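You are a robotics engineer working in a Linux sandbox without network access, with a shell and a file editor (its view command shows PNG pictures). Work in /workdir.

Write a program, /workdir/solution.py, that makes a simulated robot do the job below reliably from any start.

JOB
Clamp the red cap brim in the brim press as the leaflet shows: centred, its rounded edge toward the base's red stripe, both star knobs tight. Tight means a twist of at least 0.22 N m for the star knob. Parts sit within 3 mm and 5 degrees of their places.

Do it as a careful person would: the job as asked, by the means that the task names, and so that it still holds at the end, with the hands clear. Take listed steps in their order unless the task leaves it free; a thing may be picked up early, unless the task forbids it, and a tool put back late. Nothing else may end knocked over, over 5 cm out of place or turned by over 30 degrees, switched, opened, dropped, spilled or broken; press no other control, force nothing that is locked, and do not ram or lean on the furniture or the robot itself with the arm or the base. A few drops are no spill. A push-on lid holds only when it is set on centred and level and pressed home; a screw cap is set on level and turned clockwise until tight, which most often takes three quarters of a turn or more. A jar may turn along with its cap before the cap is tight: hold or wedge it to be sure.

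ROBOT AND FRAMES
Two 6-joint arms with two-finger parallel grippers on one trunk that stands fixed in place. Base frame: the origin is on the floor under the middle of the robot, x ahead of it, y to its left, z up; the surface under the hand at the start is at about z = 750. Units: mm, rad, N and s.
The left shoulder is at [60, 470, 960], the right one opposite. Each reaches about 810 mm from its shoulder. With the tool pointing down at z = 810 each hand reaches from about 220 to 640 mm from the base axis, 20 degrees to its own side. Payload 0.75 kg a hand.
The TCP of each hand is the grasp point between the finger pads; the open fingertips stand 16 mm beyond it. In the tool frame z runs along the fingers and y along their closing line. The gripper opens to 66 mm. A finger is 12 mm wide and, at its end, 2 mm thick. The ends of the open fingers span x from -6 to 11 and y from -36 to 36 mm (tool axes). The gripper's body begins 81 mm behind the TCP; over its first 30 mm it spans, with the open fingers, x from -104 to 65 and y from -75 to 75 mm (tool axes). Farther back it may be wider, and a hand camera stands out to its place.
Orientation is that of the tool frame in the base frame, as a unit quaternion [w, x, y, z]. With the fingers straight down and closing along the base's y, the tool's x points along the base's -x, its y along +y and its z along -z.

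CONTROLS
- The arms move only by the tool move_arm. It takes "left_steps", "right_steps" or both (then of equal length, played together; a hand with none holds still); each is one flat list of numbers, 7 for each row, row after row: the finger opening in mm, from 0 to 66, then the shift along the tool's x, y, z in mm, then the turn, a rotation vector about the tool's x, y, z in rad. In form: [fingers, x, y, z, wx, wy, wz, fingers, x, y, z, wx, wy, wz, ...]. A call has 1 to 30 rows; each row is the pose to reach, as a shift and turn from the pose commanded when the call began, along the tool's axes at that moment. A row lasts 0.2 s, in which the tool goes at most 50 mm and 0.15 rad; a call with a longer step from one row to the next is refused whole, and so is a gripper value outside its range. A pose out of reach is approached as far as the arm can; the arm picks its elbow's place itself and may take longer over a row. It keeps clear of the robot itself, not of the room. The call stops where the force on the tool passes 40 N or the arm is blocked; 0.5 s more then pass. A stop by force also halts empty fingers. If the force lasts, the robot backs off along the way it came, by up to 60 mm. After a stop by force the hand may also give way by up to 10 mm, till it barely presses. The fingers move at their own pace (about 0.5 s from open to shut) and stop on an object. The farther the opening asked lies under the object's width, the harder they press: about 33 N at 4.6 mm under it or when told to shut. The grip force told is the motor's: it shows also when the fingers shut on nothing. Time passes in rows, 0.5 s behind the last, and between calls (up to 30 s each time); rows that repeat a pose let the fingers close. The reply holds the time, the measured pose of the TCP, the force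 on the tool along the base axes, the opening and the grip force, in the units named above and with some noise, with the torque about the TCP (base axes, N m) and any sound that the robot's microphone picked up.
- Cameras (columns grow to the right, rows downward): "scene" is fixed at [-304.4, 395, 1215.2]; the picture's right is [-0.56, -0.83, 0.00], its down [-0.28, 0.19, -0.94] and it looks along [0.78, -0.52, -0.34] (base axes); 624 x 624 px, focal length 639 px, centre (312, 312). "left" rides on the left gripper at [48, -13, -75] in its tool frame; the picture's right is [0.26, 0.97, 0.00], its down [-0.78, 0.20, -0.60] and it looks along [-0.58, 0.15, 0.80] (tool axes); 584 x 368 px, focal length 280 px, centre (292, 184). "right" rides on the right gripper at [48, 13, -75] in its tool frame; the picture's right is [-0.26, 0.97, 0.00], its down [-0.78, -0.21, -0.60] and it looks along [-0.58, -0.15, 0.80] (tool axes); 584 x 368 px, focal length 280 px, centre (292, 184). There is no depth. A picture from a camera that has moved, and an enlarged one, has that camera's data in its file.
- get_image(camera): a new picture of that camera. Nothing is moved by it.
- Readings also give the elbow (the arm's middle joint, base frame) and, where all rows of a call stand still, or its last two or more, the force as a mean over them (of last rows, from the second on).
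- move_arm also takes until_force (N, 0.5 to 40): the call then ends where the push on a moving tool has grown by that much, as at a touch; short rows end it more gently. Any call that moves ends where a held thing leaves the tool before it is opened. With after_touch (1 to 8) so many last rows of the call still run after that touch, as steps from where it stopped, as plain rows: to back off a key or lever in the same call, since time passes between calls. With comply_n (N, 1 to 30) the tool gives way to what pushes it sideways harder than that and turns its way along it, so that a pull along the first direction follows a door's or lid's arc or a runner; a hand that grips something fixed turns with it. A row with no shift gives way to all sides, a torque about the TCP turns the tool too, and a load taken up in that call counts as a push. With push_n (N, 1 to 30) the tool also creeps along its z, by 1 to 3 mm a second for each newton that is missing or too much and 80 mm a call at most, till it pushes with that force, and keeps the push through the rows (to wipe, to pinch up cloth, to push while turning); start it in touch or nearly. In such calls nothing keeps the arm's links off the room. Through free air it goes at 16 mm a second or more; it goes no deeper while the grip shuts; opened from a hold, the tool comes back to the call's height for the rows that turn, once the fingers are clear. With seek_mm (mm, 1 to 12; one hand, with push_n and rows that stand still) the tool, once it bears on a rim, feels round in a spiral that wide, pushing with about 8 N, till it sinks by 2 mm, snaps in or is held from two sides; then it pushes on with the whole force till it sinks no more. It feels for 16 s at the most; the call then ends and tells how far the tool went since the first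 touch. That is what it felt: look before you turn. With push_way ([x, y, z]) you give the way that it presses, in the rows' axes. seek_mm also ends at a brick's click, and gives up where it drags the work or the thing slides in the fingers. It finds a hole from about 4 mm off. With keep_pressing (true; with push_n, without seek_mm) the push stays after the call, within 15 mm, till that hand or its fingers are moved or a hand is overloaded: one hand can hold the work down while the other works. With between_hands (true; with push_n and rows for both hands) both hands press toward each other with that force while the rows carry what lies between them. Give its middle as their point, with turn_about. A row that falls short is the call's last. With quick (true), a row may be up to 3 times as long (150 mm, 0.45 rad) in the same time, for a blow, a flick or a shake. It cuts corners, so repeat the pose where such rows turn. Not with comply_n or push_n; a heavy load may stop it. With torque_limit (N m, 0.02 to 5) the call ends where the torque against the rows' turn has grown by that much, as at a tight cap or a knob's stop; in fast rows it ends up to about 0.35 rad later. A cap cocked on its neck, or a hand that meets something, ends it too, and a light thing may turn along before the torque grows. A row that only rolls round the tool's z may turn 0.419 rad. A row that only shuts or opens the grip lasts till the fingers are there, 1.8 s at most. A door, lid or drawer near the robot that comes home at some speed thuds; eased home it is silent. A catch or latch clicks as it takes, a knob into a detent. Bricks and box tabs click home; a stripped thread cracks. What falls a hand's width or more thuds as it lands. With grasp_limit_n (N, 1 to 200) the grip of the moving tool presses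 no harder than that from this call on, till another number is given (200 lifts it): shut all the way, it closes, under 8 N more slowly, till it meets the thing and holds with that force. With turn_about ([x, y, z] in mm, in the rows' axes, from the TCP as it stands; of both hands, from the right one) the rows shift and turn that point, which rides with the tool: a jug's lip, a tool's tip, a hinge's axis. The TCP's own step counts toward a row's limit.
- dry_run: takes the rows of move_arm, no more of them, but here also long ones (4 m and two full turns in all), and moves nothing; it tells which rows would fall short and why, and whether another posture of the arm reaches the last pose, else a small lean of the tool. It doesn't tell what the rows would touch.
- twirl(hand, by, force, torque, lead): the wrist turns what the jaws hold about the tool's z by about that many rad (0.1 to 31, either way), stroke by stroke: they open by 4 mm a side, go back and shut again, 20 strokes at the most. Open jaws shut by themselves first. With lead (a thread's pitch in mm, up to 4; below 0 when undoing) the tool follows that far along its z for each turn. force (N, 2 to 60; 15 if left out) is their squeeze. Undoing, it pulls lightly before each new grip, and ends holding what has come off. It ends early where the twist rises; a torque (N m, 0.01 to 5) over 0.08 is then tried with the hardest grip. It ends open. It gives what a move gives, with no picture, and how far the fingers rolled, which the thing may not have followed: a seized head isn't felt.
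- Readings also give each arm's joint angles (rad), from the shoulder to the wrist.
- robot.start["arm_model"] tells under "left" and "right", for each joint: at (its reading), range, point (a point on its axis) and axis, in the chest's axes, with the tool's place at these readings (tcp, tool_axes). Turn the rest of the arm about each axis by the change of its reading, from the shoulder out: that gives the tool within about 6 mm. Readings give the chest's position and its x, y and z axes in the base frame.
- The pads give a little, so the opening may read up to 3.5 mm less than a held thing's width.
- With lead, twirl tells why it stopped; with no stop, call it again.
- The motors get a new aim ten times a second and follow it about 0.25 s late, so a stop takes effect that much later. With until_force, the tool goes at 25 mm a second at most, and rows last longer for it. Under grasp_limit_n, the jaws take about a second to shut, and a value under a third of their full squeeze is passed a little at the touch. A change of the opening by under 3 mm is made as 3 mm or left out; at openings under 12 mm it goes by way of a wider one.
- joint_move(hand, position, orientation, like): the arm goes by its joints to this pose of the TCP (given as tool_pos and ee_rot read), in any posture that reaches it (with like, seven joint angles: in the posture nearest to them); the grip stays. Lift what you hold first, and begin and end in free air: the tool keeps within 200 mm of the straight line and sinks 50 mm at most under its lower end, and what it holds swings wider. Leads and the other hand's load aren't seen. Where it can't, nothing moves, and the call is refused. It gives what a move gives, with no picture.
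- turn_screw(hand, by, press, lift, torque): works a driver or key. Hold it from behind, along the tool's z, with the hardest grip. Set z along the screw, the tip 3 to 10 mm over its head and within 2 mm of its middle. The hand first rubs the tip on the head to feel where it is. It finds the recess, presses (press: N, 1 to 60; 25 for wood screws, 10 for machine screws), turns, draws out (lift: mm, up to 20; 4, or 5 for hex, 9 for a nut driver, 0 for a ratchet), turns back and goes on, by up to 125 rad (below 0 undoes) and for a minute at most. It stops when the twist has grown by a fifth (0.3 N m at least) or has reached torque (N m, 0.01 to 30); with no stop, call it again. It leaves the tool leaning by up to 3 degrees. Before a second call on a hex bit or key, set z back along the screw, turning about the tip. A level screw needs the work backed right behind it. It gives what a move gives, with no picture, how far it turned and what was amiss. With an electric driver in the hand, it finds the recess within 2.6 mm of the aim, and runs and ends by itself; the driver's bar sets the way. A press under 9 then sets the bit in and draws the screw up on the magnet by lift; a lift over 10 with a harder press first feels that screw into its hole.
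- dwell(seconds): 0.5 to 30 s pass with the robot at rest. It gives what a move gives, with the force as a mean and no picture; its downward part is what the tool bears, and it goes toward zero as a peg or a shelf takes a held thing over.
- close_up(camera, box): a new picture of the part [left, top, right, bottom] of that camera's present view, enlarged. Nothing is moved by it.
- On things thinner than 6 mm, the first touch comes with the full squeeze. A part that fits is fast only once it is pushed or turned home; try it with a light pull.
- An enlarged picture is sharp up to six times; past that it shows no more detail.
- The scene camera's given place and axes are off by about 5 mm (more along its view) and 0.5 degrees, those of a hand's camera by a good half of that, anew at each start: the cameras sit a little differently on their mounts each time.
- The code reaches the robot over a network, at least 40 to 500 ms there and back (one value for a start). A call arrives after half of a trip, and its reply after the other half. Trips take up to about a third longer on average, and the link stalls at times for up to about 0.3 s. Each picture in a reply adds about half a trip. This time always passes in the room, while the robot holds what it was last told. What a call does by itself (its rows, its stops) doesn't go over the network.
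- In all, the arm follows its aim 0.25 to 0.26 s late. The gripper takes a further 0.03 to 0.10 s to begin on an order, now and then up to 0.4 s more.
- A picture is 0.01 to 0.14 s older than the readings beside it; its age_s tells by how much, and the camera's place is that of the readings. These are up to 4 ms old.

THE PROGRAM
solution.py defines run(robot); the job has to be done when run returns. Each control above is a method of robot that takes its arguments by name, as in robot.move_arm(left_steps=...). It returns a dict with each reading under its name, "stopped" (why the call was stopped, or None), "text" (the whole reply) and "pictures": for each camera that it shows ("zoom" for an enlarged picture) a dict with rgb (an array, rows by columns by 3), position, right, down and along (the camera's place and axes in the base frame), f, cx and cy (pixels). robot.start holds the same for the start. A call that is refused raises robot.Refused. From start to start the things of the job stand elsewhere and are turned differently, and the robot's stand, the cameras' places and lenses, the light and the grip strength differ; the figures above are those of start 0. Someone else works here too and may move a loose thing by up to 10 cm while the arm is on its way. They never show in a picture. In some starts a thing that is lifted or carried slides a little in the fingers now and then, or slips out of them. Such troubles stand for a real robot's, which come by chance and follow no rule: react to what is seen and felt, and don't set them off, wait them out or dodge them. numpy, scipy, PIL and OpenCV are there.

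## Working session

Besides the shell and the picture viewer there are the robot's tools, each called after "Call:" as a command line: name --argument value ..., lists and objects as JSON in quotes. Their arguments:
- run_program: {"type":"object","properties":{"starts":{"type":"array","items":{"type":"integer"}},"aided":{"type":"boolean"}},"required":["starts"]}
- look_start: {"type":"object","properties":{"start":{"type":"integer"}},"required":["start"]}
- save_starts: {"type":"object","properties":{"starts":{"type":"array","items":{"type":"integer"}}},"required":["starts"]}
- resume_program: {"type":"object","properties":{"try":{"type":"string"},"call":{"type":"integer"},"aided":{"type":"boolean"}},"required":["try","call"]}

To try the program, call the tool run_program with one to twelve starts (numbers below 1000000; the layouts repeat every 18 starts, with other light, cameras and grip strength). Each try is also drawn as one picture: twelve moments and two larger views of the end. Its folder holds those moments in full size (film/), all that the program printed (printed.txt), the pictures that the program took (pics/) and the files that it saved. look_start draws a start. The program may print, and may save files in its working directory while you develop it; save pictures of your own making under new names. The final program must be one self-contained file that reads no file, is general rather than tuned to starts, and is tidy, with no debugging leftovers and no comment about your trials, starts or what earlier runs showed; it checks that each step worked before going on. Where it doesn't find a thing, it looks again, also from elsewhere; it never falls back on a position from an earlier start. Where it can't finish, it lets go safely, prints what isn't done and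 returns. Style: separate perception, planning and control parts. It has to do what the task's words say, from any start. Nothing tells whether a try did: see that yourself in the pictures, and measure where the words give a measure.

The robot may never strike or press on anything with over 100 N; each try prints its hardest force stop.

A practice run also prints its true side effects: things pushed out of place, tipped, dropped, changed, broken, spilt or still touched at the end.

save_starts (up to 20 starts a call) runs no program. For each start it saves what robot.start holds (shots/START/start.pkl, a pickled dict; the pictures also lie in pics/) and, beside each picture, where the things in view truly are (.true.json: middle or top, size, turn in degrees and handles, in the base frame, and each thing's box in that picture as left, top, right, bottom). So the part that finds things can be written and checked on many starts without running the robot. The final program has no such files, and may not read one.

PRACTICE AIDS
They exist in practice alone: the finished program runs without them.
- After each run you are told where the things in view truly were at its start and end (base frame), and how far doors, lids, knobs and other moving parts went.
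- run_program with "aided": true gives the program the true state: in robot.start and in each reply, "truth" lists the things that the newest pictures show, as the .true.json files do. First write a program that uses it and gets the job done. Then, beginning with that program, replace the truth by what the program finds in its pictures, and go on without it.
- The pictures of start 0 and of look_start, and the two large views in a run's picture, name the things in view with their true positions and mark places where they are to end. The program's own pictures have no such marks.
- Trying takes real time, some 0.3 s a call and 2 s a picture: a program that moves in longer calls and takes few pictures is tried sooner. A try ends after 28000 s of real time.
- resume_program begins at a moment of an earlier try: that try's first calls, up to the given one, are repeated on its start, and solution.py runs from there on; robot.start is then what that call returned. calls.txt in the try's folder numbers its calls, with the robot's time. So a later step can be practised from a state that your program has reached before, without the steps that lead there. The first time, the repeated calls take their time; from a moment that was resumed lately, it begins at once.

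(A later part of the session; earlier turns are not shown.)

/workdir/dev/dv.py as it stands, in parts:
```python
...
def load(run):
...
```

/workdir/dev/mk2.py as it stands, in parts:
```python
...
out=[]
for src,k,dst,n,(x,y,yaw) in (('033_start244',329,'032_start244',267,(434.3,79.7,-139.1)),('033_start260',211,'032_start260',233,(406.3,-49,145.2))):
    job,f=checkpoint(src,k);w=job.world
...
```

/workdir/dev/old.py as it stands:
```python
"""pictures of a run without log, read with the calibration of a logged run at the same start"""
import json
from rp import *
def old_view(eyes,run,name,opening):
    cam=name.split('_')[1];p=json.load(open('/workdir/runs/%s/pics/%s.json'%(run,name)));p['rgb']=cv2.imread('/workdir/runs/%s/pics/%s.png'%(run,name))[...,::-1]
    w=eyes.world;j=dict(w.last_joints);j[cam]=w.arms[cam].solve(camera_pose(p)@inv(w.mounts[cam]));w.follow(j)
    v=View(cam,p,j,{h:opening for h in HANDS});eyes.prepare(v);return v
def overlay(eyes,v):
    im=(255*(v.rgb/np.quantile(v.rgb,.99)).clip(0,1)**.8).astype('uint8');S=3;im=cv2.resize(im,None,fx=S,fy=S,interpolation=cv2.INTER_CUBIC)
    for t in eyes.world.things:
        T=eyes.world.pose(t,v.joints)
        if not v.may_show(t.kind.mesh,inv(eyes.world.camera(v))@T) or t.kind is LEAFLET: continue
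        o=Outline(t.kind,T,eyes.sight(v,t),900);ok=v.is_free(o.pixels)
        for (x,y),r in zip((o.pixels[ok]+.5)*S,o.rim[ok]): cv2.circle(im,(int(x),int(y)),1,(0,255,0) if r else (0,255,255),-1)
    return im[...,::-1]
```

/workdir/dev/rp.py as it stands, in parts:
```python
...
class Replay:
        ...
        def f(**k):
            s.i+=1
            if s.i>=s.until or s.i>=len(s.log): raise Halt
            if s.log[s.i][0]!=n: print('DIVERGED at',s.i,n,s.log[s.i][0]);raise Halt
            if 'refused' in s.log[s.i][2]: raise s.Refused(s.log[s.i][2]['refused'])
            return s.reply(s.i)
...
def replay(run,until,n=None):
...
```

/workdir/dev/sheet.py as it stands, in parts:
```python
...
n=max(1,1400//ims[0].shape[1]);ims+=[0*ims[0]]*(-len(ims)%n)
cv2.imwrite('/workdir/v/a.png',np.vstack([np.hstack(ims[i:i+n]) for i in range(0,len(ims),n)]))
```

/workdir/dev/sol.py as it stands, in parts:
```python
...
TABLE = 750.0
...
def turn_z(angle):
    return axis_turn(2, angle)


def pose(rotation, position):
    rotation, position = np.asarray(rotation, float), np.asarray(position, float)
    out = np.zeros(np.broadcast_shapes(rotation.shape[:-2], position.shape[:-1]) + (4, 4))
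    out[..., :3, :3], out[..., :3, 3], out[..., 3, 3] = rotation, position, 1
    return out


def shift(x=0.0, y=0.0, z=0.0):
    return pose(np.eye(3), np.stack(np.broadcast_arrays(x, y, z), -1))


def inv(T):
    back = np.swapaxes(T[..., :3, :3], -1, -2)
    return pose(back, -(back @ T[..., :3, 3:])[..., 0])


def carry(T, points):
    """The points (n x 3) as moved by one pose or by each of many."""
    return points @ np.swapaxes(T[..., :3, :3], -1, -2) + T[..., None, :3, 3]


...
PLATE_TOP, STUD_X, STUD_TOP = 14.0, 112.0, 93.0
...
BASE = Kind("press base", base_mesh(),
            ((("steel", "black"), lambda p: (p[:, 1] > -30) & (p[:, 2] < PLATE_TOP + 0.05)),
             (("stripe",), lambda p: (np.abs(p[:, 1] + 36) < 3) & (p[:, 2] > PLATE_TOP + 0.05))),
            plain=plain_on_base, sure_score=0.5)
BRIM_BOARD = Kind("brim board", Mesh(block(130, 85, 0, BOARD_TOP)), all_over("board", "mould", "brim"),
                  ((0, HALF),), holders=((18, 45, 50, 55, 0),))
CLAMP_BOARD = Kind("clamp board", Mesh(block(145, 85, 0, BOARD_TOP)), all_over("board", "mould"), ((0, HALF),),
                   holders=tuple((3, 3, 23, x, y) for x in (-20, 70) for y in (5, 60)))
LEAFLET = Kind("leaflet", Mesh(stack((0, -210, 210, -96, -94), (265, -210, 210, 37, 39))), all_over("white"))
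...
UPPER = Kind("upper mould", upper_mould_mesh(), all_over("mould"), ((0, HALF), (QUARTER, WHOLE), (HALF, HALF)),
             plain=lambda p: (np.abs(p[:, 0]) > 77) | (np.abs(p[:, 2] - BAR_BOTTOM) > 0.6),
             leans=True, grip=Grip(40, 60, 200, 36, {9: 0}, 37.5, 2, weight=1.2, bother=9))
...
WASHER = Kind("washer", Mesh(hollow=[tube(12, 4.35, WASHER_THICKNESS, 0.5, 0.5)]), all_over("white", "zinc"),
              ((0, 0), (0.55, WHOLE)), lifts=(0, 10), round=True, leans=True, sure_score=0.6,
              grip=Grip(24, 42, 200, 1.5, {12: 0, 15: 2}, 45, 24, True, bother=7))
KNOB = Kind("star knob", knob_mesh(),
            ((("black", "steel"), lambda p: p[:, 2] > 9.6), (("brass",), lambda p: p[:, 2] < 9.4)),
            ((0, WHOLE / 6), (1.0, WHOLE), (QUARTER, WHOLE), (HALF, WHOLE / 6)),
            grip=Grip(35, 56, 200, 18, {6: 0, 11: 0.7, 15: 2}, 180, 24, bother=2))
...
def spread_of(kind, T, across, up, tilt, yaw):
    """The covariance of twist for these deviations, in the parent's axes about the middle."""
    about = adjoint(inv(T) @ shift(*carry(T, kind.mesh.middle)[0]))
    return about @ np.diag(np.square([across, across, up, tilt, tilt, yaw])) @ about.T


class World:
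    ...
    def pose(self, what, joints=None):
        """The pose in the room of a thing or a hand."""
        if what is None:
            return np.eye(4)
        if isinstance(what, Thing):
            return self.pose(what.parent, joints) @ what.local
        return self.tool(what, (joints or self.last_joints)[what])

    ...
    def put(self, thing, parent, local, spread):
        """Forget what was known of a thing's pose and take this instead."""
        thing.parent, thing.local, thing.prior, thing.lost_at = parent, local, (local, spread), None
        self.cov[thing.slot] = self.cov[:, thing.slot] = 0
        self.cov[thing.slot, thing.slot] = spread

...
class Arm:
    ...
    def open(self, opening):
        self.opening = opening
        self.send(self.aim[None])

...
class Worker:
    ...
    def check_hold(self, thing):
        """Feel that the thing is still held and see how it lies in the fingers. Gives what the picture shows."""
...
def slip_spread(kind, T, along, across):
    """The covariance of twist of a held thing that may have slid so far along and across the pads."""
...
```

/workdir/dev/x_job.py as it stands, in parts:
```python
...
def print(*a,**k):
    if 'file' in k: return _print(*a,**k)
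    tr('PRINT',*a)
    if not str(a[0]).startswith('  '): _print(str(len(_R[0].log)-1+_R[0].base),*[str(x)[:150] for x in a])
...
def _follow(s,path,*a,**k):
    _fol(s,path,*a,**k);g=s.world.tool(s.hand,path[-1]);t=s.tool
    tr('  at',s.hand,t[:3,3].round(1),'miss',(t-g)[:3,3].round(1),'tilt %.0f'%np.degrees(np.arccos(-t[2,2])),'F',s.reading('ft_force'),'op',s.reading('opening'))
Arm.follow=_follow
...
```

```bash
cd /workdir; cut -c1-150 runs/034_start244/trace.txt | sed -n 1,95p; python - <<'E'
import pickle
l=pickle.load(open('runs/034_start244/log.pkl','rb'))
for i,e in enumerate(l):
    if e[0]=='get_image': print(i+267,[(t['centre'],t['tilt']) for t in e[2].get('truth',[]) if t['name']=='washer'],end='; ')
E
```

```text
[267 632s] FILL washer
[267 632s] PRINT    miss washer [244.3 127.2 -64.2] [-0.6 -0.7  4.1]
[267 632s] TAKE washer right 
[269 638s]   at right [ 423.1 -102.6  874.1] miss [ 1.  -0.2 -0.2] tilt 1 F [1.8, 0.7, 3.5] op 42.7
[270 638s] see right 270 pres92 uppe100 leaf100 B100 uppe100 brim44 brim92 wash88
[271 641s]   at right [ 420.8 -102.2  824.2] miss [-0.8  0.4 -0.7] tilt 1 F [0.5, -0.2, 2.5] op 42.7
[272 641s] see right 272 leaf100 B100 brim90 wash87
[273 644s]   at right [ 420.7 -102.6  785. ] miss [-0.2  0.   0.7] tilt 1 F [0.8, 0.3, 2.1] op 42.7
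[275 648s]   at right [ 420.8 -102.9  834.2] miss [ 0.  -0.3 -0.3] tilt 1 F [2.0, 1.0, -3.9] op 22.3
[276 648s] see right 276 pres86 leaf100 B100 brim87 wash67
[276 648s] SET_DOWN washer washer
[277 654s]   at right [292.2 -34.2 792. ] miss [-0.9 -0.5 -0.2] tilt 0 F [1.0, 0.5, 3.4] op 22.3
[278 654s] see right 278 pres81 uppe43 pres84 B98 uppe71 lowe90 slee100 star78 wash66
[279 658s]   at right [291.6 -33.8 767.3] miss [-1.3 -0.4 -0.3] tilt 4 F [-5.7, -7.0, 2.3] op 22.3
[279 658s] LET_GO washer washer
[281 661s]   at right [291.9 -34.  811.7] miss [-0.2 -0.8 -0.5] tilt 4 F [-0.5, 0.6, -3.8] op 40.3
[282 661s] see right 282 pres87 lowe95 uppe80 pres91 B96 uppe80 lowe90 slee100 star91 wash74 wash74 wash83
[282 661s] PRINT    miss washer [297.3  -6.1 -82.1] [ 2.  -0.   3.8]
[282 661s] PRINT    miss washer [297.3  -6.1 -82.1] [ 2.  -0.   3.8]
[282 661s] TAKE washer left 
[283 667s]   at right [ 299.3 -440.5 1109.7] miss [ 0.1 -0.4 -0.3] tilt 0 F [4.8, 1.1, 2.5] op 40.3
[285 673s]   at left [290.3 -39.  857.1] miss [-1.3 -0.3  0.6] tilt 2 F [0.3, -1.7, 2.4] op 42.0
[286 673s] see left 286 pres84 lowe98 uppe78 pres81 B95 uppe96 lowe93 slee96 star96 star100 wash62 wash85
[287 677s]   at left [292.7 -38.7 809. ] miss [ 1.2 -0.3  1.4] tilt 2 F [1.8, -2.4, 3.3] op 42.0
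[288 677s] see left 288 pres77 lowe78 uppe77 pres84 B98 uppe77 lowe73 slee96 star100 star98 wash74 wash72
[289 680s]   at left [291.2 -37.9 769.9] miss [-0.4  0.5  2.8] tilt 1 F [-0.9, -0.4, 7.0] op 42.0
[290 682s] PRINT Trouble: the fingers closed to 0 mm at the washer.
[293 687s]   at left [290.8 -35.9 858.4] miss [ 0.3  0.6 -1.8] tilt 1 F [0.2, 0.3, -4.0] op 42.0
[295 693s]   at left [ 300.   440.5 1110.6] miss [0.1 0.5 0.6] tilt 0 F [4.8, -1.8, 2.9] op 42.0
[296 697s]   at right [310.5 -50.5 919. ] miss [ 0.5 -1.7 -1. ] tilt 0 F [-3.7, -7.9, -0.1] op 66.0
[298 700s]   at right [238.6  11.5 919.9] miss [-1.4  0.3 -0.1] tilt 17 F [3.8, 9.5, 0.1] op 66.0
[299 700s] see right 297 pres72 uppe92 leaf99 B98 B93 pres71 brim86 slee100 star94 star95 wash67 wash72 wash72
[299 700s] see right 299 pres74 lowe53 uppe95 leaf80 B50 B77 pres74 lowe53 brim92 slee100 star97 star100 wash70 wash76 wash75
[299 700s] PRINT    miss washer [297.3  -6.4 -81.7] [1.4 0.  3.7]
[299 700s] TAKE washer left 
[300 706s]   at right [ 298.7 -439.6 1110.3] miss [-0.8  0.5  0. ] tilt 0 F [3.8, 1.1, 2.8] op 66.0
[301 710s]   at left [288.7 -37.8 857.8] miss [-0.3 -0.   0.7] tilt 1 F [1.2, -1.9, 2.0] op 42.0
[302 710s] see left 302 pres74 uppe97 B81 pres28 slee100 star95 star97 wash54 wash85
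[303 714s]   at left [290.5 -38.7 808.7] miss [ 0.6 -0.1  0.9] tilt 2 F [0.5, -0.7, 2.6] op 42.0
[304 714s] see left 304 pres60 uppe100 B60 pres50 slee100 star91 star94 wash19 wash78 wash76
[305 717s]   at left [290.7 -39.2 768.2] miss [ 0.4 -0.1  0.8] tilt 2 F [-0.5, -1.3, 2.3] op 42.0
[307 721s]   at left [289.9 -36.5 815.7] miss [-0.1  1.7 -2. ] tilt 1 F [-0.4, -0.9, -5.3] op 22.1
[308 721s] see left 308 pres50 uppe100 B100 pres54 slee100 star92 star95 wash26 wash82
[308 721s] SET_DOWN washer washer
[309 726s]   at left [520.8 155.1 885.2] miss [1.5 1.4 0.3] tilt 2 F [2.4, -0.8, 3.5] op 22.1
[310 726s] see left 310 pres93 uppe98 leaf98 B83 pres90 wash87
[311 731s]   at left [518.8 154.1 851.1] miss [ 0.  -0.1  0.1] tilt 4 F [1.8, -0.7, 2.4] op 22.1
[312 731s] see left 312 pres83 uppe98 leaf100 B100 pres80 wash85
[312 731s] LET_GO washer washer
[314 736s]   at left [517.5 154.5 891.6] miss [-1.3  0.2 -2.5] tilt 3 F [1.1, -0.3, -3.3] op 40.1
[315 736s] see left 315 pres82 uppe100 leaf98 B72 pres68 wash92
[315 736s] PRINT    miss washer [-0.2 -0.3  1.1] [-4.1 -2.5  0.1]
[315 736s] PRINT Giving up: stop
[318 742s]   at left [516.7 155.  939. ] miss [-0.4  1.  -0.9] tilt 3 F [-0.1, -0.4, -3.8] op 66.0
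[320 746s]   at left [ 301.1  439.5 1110.7] miss [ 1.1 -0.7  0.7] tilt 0 F [5.2, -1.1, 3.5] op 66.0
[320 746s] PRINT undone ['star knob', 'star knob']
[320 746s] END real 1423
270 [([419.0, -105.0, 769.0], 0), ([350.0, 6.0, 833.0], 0)]; 272 [([419.0, -105.0, 769.0], 0), ([350.0, 6.0, 833.0], 0)]; 276 [([419.0, -105.0, 820.0], 0), ([350.0, 6.0, 833.0], 0)]; 278 [([291.0, -38.0, 777.0], 1), ([350.0, 6.0, 833.0], 0)]; 282 [([290.0, -39.0, 751.0], 0), ([350.0, 6.0, 833.0], 0)]; 286 [([290.0, -39.0, 751.0], 0), ([350.0, 6.0, 833.0], 0)]; 288 [([290.0, -39.0, 751.0], 0), ([350.0, 6.0, 833.0], 0)]; 297 [([290.0, -39.0, 751.0], 0), ([350.0, 6.0, 833.0], 0)]; 299 [([290.0, -39.0, 751.0], 0), ([350.0, 6.0, 833.0], 0)]; 302 [([290.0, -39.0, 751.0], 0), ([350.0, 6.0, 833.0], 0)]; 304 [([290.0, -39.0, 751.0], 0), ([350.0, 6.0, 833.0], 0)]; 308 [([290.0, -36.0, 800.0], 0), ([350.0, 6.0, 833.0], 0)]; 310 [([520.0, 155.0, 869.0], 1), ([350.0, 6.0, 833.0], 0)]; 312 [([518.0, 154.0, 834.0], 2), ([350.0, 6.0, 833.0], 0)]; 315 [([518.0, 154.0, 833.0], 0), ([350.0, 6.0, 833.0], 0)]; 
```

```bash
cd /workdir && awk -F'[][ ]' '$2>=283 && $2<=358' runs/033_start226/trace.txt | grep -v "^.*see" | cut -c1-130 | grep -vE "at (left|right) \[ ?(299|300|301|298)\." ; python - <<'E'
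import pickle
l=pickle.load(open('runs/033_start226/log.pkl','rb'))
for i,e in enumerate(l):
    if e[0]=='get_image' and 283<i<360: print(i,[(t['centre'],t['tilt']) for t in e[2].get('truth',[]) if t['name']=='washer' and abs(t['centre'][0]-304)+abs(t['centre'][1]-1)>4],end='; ')
E
awk -F'[][ ]' '$2>=283 && $2<=288' runs/033_start226/trace.txt | grep see
```

```text
[283 641s] PRINT    miss washer [0.9 0.2 1.5] [-2.4 -0.2  0.4]
[283 641s] FILL washer
[283 641s] PRINT    miss washer [230.4 199.8 -63.5] [-0.9  0.6 -7. ]
[283 641s] TAKE washer right 
[284 648s]   at right [ 417.6 -149.4  873.3] miss [-0.3  1.1  0.6] tilt 44 F [0.0, 1.2, 1.2] op 42.4
[286 650s]   at right [ 417.6 -149.9  823.4] miss [-0.4  0.5 -0.2] tilt 44 F [-0.3, 0.2, 2.2] op 42.4
[287 650s] PRINT Trouble: the washer is not where it should be.
[288 653s]   at right [ 417.5 -150.4  912.9] miss [-0.2 -0.5 -0.6] tilt 43 F [0.4, -0.1, -4.4] op 42.4
[288 653s] REFIND washer 
[290 660s]   at right [ 379.2 -169.6  920.5] miss [-0.9  1.   0.3] tilt 28 F [5.3, 7.5, -1.1] op 65.5
[292 664s]   at right [ 450.6 -110.3  919.9] miss [ 0.6  0.1 -0.1] tilt 29 F [6.3, 7.5, -1.4] op 65.5
[294 666s]   at right [ 451.2 -230.3  919.1] miss [ 1.2  0.2 -0.9] tilt 29 F [4.9, 5.9, -1.0] op 65.5
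[295 666s] cand washer 94@[420, -159, 771] 33@[255, -299, 760]
[295 666s] PRINT    miss washer [230.4 200.6 -62.7] [-2.   0.6  6.7]
[295 666s] TAKE washer right 
[296 680s]   at right [ 414.  -153.5  872.5] miss [-0.4 -0.6 -0.9] tilt 43 F [-3.6, -7.5, 2.1] op 41.6
[298 682s]   at right [ 413.4 -152.6  823.8] miss [-1.2  0.6 -0.4] tilt 43 F [1.6, 0.1, 2.4] op 41.6
[300 685s]   at right [ 414.7 -154.3  783.8] miss [-0.2 -1.1  0. ] tilt 41 F [-3.5, -5.3, 2.3] op 41.6
[302 688s]   at right [ 413.9 -155.2  832.3] miss [-1.5 -1.5 -1. ] tilt 41 F [3.4, 5.3, -3.3] op 21.8
[303 688s] SET_DOWN washer washer
[304 696s]   at right [466.9  23.1 792.9] miss [3.1 1.3 2.7] tilt 41 F [-0.5, 0.0, 3.2] op 21.8
[306 700s]   at right [465.4  23.5 768.9] miss [1.5 1.  1.2] tilt 41 F [-6.9, -7.4, 5.2] op 21.8
[306 700s] LET_GO washer washer
[308 703s]   at right [462.9  22.1 811.5] miss [-1.7 -1.3 -2.3] tilt 41 F [6.1, 5.2, -4.9] op 39.9
[309 703s] PRINT    miss washer [ 74.9  76.2 -83.5] [ 1.6 -1.2  6.8]
[309 703s] PRINT    miss washer [ 74.9  76.2 -83.5] [ 1.6 -1.2  6.8]
[309 703s] TAKE washer left 
[311 713s]   at left [464.4  34.2 854.2] miss [-1.4 -0.  -1.1] tilt 9 F [-10.3, 10.4, 0.1] op 41.8
[313 716s]   at left [465.3  31.4 807.7] miss [-0.1 -0.4  0.5] tilt 10 F [2.0, -1.7, 2.2] op 41.8
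[315 719s]   at left [465.2  30.7 771.6] miss [-0.2 -0.8  4.9] tilt 10 F [-0.5, 0.3, 9.1] op 41.8
[315 719s] PRINT Trouble: the fingers came to rest 5 mm from their place at the washer.
[316 721s]   at left [463.6  32.  858.9] miss [-1.6  1.1 -2.8] tilt 10 F [0.8, -1.2, -3.1] op 41.8
[318 724s]   at left [378.9 -10.7 919.9] miss [-1.1 -0.7 -0.2] tilt 17 F [7.6, -10.4, -0.5] op 65.7
[320 726s]   at left [450.9  51.2 919. ] miss [ 0.9  1.4 -1. ] tilt 17 F [7.6, -8.2, -1.1] op 65.7
[321 726s] PRINT    miss washer [ 77.8  78.9 -82.1] [ 2.4 -2.   6.8]
[321 726s] TAKE washer left 
[322 730s]   at left [464.6  32.5 855.7] miss [-1.2  0.4 -1. ] tilt 9 F [-10.1, 12.2, -0.1] op 41.8
[324 733s]   at left [465.4  31.2 807.8] miss [-0.  -0.7  0.7] tilt 10 F [2.4, -0.5, 3.0] op 41.8
[326 735s]   at left [465.9  32.3 770.3] miss [0.5 0.2 3.5] tilt 10 F [-2.4, 1.0, 5.8] op 41.8
[327 737s] PRINT Trouble: the fingers closed to 0 mm at the washer.
[330 742s]   at left [465.7  33.5 859.9] miss [-0.5  0.7 -1.1] tilt 10 F [0.4, 0.8, -4.9] op 41.8
[332 746s]   at left [379.  -10.9 919. ] miss [-1.  -0.9 -1.1] tilt 17 F [7.3, -11.4, -0.1] op 65.7
[334 748s]   at left [449.9  51.  918.8] miss [-0.1  1.1 -1.2] tilt 17 F [8.6, -9.6, -1.0] op 65.7
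[335 748s] PRINT    miss washer [ 85.6  83.4 -82.1] [ 2.7 -1.5 -6.1]
[335 748s] TAKE washer left 
[336 751s]   at left [459.8  23.2 856. ] miss [-2.   0.3 -0.5] tilt 10 F [-10.9, 11.4, -0.6] op 41.8
[338 754s]   at left [462.8  21.7 807.8] miss [ 0.9 -1.   0.8] tilt 11 F [1.0, -2.0, 3.0] op 41.8
[340 757s]   at left [463.5  21.6 772.3] miss [ 1.6 -1.1  5.6] tilt 11 F [0.9, -2.0, 8.0] op 41.8
[340 757s] PRINT Trouble: the fingers came to rest 6 mm from their place at the washer.
[341 759s]   at left [464.6  23.7 860.7] miss [ 1.1  2.1 -1.6] tilt 11 F [0.0, 0.6, -4.4] op 41.8
[343 762s]   at left [380.1  -9.4 919.5] miss [ 0.   0.7 -0.6] tilt 17 F [7.9, -11.2, 0.5] op 65.7
[345 765s]   at left [449.4  52.  918.6] miss [-0.6  2.1 -1.4] tilt 17 F [-11.3, 9.1, -2.8] op 65.7
[346 765s] PRINT    miss washer [ 85.7  83.4 -82. ] [ 2.6 -1.4 -3.6]
[346 765s] TAKE washer left 
[347 771s]   at left [461.8  25.2 854.5] miss [-0.5  1.5 -2.5] tilt 9 F [-2.9, 4.5, 2.0] op 41.8
[349 774s]   at left [462.2  23.6 808.9] miss [0.2 0.  1.5] tilt 9 F [1.6, -1.4, 3.7] op 41.8
[351 776s]   at left [461.9  22.9 768.2] miss [-0.1 -0.8  1.3] tilt 9 F [0.3, -0.8, 5.1] op 42.0
[353 780s]   at left [465.   27.3 814.9] miss [-1.6  0.7 -3. ] tilt 10 F [-0.6, 0.8, -4.3] op 22.1
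[354 780s] SET_DOWN washer washer
[355 783s]   at left [479.5 140.9 885.9] miss [ 0.1  0.2 -0.7] tilt 8 F [9.4, -7.4, -1.2] op 22.1
[357 787s]   at left [478.7 141.8 853.5] miss [ 0.6 -0.3  1. ] tilt 12 F [0.6, -1.6, 3.3] op 22.1
[358 787s] LET_GO washer washer
285 [([422.0, -159.0, 769.0], 0)]; 287 [([422.0, -159.0, 769.0], 0)]; 291 [([422.0, -159.0, 769.0], 0)]; 293 [([422.0, -159.0, 769.0], 0)]; 295 [([422.0, -159.0, 769.0], 0)]; 297 [([422.0, -159.0, 769.0], 0)]; 299 [([422.0, -159.0, 769.0], 0)]; 303 [([421.0, -161.0, 818.0], 0)]; 305 [([469.0, 30.0, 779.0], 1)]; 309 [([466.0, 31.0, 751.0], 0)]; 312 [([466.0, 31.0, 751.0], 0)]; 314 [([466.0, 31.0, 751.0], 0)]; 319 [([466.0, 31.0, 751.0], 0)]; 321 [([466.0, 31.0, 751.0], 0)]; 323 [([466.0, 31.0, 751.0], 0)]; 325 [([466.0, 31.0, 751.0], 0)]; 333 [([463.0, 22.0, 751.0], 0)]; 335 [([463.0, 22.0, 751.0], 0)]; 337 [([463.0, 22.0, 751.0], 0)]; 339 [([463.0, 22.0, 751.0], 0)]; 344 [([463.0, 22.0, 751.0], 0)]; 346 [([463.0, 22.0, 751.0], 0)]; 348 [([463.0, 22.0, 751.0], 0)]; 350 [([463.0, 22.0, 751.0], 0)]; 354 [([463.0, 26.0, 799.0], 1)]; 356 [([478.0, 141.0, 870.0], 1)]; 358 [([478.0, 141.0, 837.0], 3)]; [283 641s] see right 283 pres67 uppe70 uppe64 B92 B48 B44 pres61 brim86 wash78 wash76
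[285 648s] see right 285 B100 star95
[287 650s] see right 287 B99 star95 wash44 wash48
```

```bash
cd /workdir/dev && cat > t3.py <<'E'
from rp import *
for run,n in (('033_start226',315),('033_start226',326),('033_start226',340),('033_start226',351)):
    job=replay(run,n+1,300);w=job.world;T=w.pose('left')
    out=[]
    for t in w.things:
        if t.kind in (UPPER,BASE,LEAFLET,KNOB,BRIM_BOARD,CLAMP_BOARD):
            p=carry(inv(T)@w.pose(t),t.kind.cloud);m=(p[:,2]<-55)&(np.abs(p[:,1])<90)&(np.abs(p[:,0])<130)
            if m.any(): out.append((t.kind.name,p[m][p[m][:,2].argmin()].round().tolist(),p[m].min(0).round().tolist(),p[m].max(0).round().tolist()))
    print(run,n,out,w.last_joints['left'].round(2),(job.worker.arms['left'].aim-w.last_joints['left']).round(4))
E
python t3.py; cd ..; grep -n "fingers came to rest\|fingers closed" runs/02[3-9]*/printed.txt runs/03*/printed.txt | cut -c6-120
```

```text
Trouble: the washer is not where it should be.
Trouble: the fingers came to rest 5 mm from their place at the washer.
033_start226 315 [('press base', [77.0, 62.0, -88.0], [72.0, 60.0, -88.0], [85.0, 68.0, -55.0]), ('upper mould', [99.0, 76.0, -81.0], [37.0, -90.0, -81.0], [101.0, 84.0, -55.0])] [-0.79  1.19  0.73 -0.11  1.06  0.32] [ 0.01  0.   -0.01 -0.   -0.    0.  ]
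Trouble: the washer is not where it should be.
Trouble: the fingers came to rest 5 mm from their place at the washer.
033_start226 326 [('upper mould', [128.0, -88.0, -80.0], [16.0, -90.0, -80.0], [130.0, 90.0, -55.0])] [-0.81  1.19  0.74 -0.02  1.04 -0.26] [ 0.    0.   -0.01  0.    0.   -0.01]
Trouble: the washer is not where it should be.
Trouble: the fingers came to rest 5 mm from their place at the washer.
Trouble: the fingers closed to 0 mm at the washer.
Trouble: the fingers came to rest 6 mm from their place at the washer.
033_start226 340 [('press base', [97.0, 44.0, -91.0], [92.0, 42.0, -91.0], [106.0, 50.0, -55.0]), ('upper mould', [121.0, 53.0, -84.0], [23.0, -90.0, -84.0], [125.0, 70.0, -55.0])] [-0.8   1.22  0.68 -0.13  1.08  0.57] [ 0.01 -0.   -0.   -0.01 -0.    0.01]
Trouble: the washer is not where it should be.
Trouble: the fingers came to rest 5 mm from their place at the washer.
Trouble: the fingers closed to 0 mm at the washer.
Trouble: the fingers came to rest 6 mm from their place at the washer.
033_start226 351 [('press base', [124.0, -90.0, -91.0], [121.0, -90.0, -91.0], [130.0, -88.0, -55.0]), ('upper mould', [128.0, -55.0, -82.0], [16.0, -90.0, -82.0], [130.0, 90.0, -55.0])] [-0.83  1.22  0.69 -0.01  1.08 -0.35] [ 0.   -0.01  0.    0.   -0.01  0.  ]
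023_start61/printed.txt:2:262 Trouble: the fingers came to rest 5 mm from their place at the washer.
023_start65/printed.txt:2:264 Trouble: the fingers came to rest 5 mm from their place at the upper mould.
023_start65/printed.txt:3:374 Trouble: the fingers came to rest 5 mm from their place at the upper mould.
024_start70/printed.txt:2:153 Trouble: the fingers came to rest 6 mm from their place at the sleeve.
026_start73/printed.txt:1:143 Trouble: the fingers came to rest 42 mm from their place at the sleeve.
026_start84/printed.txt:2:95 Trouble: the fingers came to rest 10 mm from their place at the lower mould.
026_start84/printed.txt:3:105 Trouble: the fingers came to rest 10 mm from their place at the lower mould.
026_start84/printed.txt:4:115 Trouble: the fingers came to rest 10 mm from their place at the lower mould.
027_start100/printed.txt:1:255 Trouble: the fingers closed to 0 mm at the washer.
033_start226/printed.txt:2:315 Trouble: the fingers came to rest 5 mm from their place at the washer.
033_start226/printed.txt:3:327 Trouble: the fingers closed to 0 mm at the washer.
033_start226/printed.txt:4:340 Trouble: the fingers came to rest 6 mm from their place at the washer.
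033_start260/printed.txt:1:259 Trouble: the fingers came to rest 5 mm from their place at the star knob.
034_start244/printed.txt:1:290 Trouble: the fingers closed to 0 mm at the washer.
```

```bash
cd /workdir/dev && cat > t1.py <<'E'
from old import *
job=replay('033_start260',221,211);w=job.world;e=job.eyes
base=job.base;T=shift(406.3,-49,TABLE)@turn_z(np.radians(145.2));w.put(base,None,T,spread_of(BASE,T,1.5,.05,.001,.01))
wa=job.worker.arms['right'].held;ims=[]
names=[f.split('/')[-1][:-4] for f in sorted(glob.glob('/workdir/runs/032_start260/pics/*right.png'))]
for n in [n for n in names if 276<=int(n[:3])<=320]:
    v=old_view(e,'032_start260',n,22.1);e.look=lambda c:v
    if n[:3]=='276':
        T=inv(w.pose('right'))@shift(*w.pose(wa)[:3,3]);w.put(wa,'right',T,slip_spread(WASHER,T,1.5,.6))
    seen=job.worker.check_hold(wa);stud=base.local@shift(-STUD_X,0,STUD_TOP);d=(w.pose(wa)-stud)[:3,3]
    print(n,'off',d.round(1),'tilt %.0f'%np.degrees(np.arccos(abs(w.pose(wa)[2,2]))),'down',(-w.pose('right')[2,:3]).round(2),'loc',wa.local[:3,3].round(1),wa.local[:3,2].round(2),'stud',stud[:3,3].round(1),*['%s%d/%d/%d'%(k.kind.name[:3],100*f.match,100*f.detail,f.points) for k,f in seen.items() if k.kind in(WASHER,UPPER)])
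    if n[:3] in('276','278','281','288','291','305'): ims.append(cv2.resize(overlay(e,v)[210:570,720:1080],None,fx=1.25,fy=1.25))
cv2.imwrite('/workdir/v/a.png',np.vstack([np.hstack(ims[:3]),np.hstack(ims[3:])]))
E
python t1.py
```

```text
276_right off [ -40.3 -102.3  -26.6] tilt 0 down [-0.04 -0.    1.  ] loc [ 2.4 -0.5 12.1] [ 0.04 -0.   -1.  ] stud [ 498.5 -112.1  843. ] was69/71/86
278_right off [ 4.6 -6.  25.6] tilt 0 down [-0.03 -0.    1.  ] loc [ 2.6 -0.4 11.6] [ 0.04 -0.   -1.  ] stud [ 498.9 -112.3  842.9] upp98/51/53 was94/66/87
281_right off [ 1.6 -1.9 24.9] tilt 10 down [-0.04  0.    1.  ] loc [ 3.  -0.2  9.6] [ 0.21 -0.   -0.98] stud [ 498.9 -112.4  842.9] upp95/70/63 was75/70/90
284_right off [-0.   1.  26.1] tilt 1 down [-0.2   0.    0.98] loc [ 3.1 -0.2  9.3] [ 0.21 -0.   -0.98] stud [ 498.9 -112.5  842.9] upp82/81/56 was86/67/93
288_right off [-1.  -0.4 23.6] tilt 0 down [-0.21  0.    0.98] loc [ 3.1 -0.2  9.1] [ 0.22 -0.01 -0.98] stud [ 498.9 -112.5  842.8] upp89/66/56 was84/67/90
291_right off [ 0.4 -1.9 22.8] tilt 34 down [-0.22  0.01  0.98] loc [ 2.4 -0.4  8.2] [ 0.73 -0.01 -0.69] stud [ 499.  -112.5  842.9] upp98/0/55 was81/74/88
295_right off [ 1.3 -1.4 22.2] tilt 1 down [-0.75  0.01  0.66] loc [ 2.4 -0.1  7.8] [ 0.76 -0.02 -0.65] stud [ 498.9 -112.6  842.9] upp100/50/142 was78/60/90
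298_right off [ 0.6 -1.2 22.7] tilt 3 down [-0.77  0.03  0.63] loc [2.4 0.2 6.9] [ 0.74 -0.03 -0.67] stud [ 498.9 -112.6  842.9] upp95/61/155 was79/50/89
301_right off [ 0.4  0.  25.7] tilt 2 down [-0.75  0.03  0.66] loc [2.5 0.3 6.4] [ 0.73 -0.04 -0.68] stud [ 498.8 -112.7  842.9] upp98/75/152 was78/49/90
305_right off [ 4.5 -0.9 25.1] tilt 2 down [-0.74  0.02  0.67] loc [2.6 0.3 6.3] [ 0.74 -0.05 -0.67] stud [ 498.8 -112.7  842.9] upp100/53/140 was84/49/92
308_right off [ 0.4  1.  21.6] tilt 1 down [-0.76  0.06  0.65] loc [2.8 0.4 6. ] [ 0.75 -0.06 -0.66] stud [ 498.8 -112.7  842.9] upp98/82/151 was84/48/92
311_right off [ 0.7 -2.8 22.3] tilt 1 down [-0.76  0.07  0.65] loc [2.8 0.4 5.9] [ 0.75 -0.07 -0.66] stud [ 498.8 -112.7  842.9] upp97/61/146 was84/51/90
314_right off [ 3.  -0.2 24.6] tilt 1 down [-0.76  0.07  0.65] loc [2.9 0.4 5.8] [ 0.75 -0.08 -0.66] stud [ 498.8 -112.7  842.9] upp99/40/154 was90/49/90
317_right off [ 0.  -0.3 23.3] tilt 1 down [-0.76  0.08  0.64] loc [2.9 0.5 5.7] [ 0.75 -0.09 -0.65] stud [ 498.8 -112.7  842.9] upp100/64/155 was79/54/91
320_right off [ 0.9 -3.9 23.8] tilt 1 down [-0.76  0.09  0.65] loc [3.  0.4 5.7] [ 0.75 -0.1  -0.65] stud [ 498.7 -112.8  842.9] upp99/50/147 was87/42/93
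```

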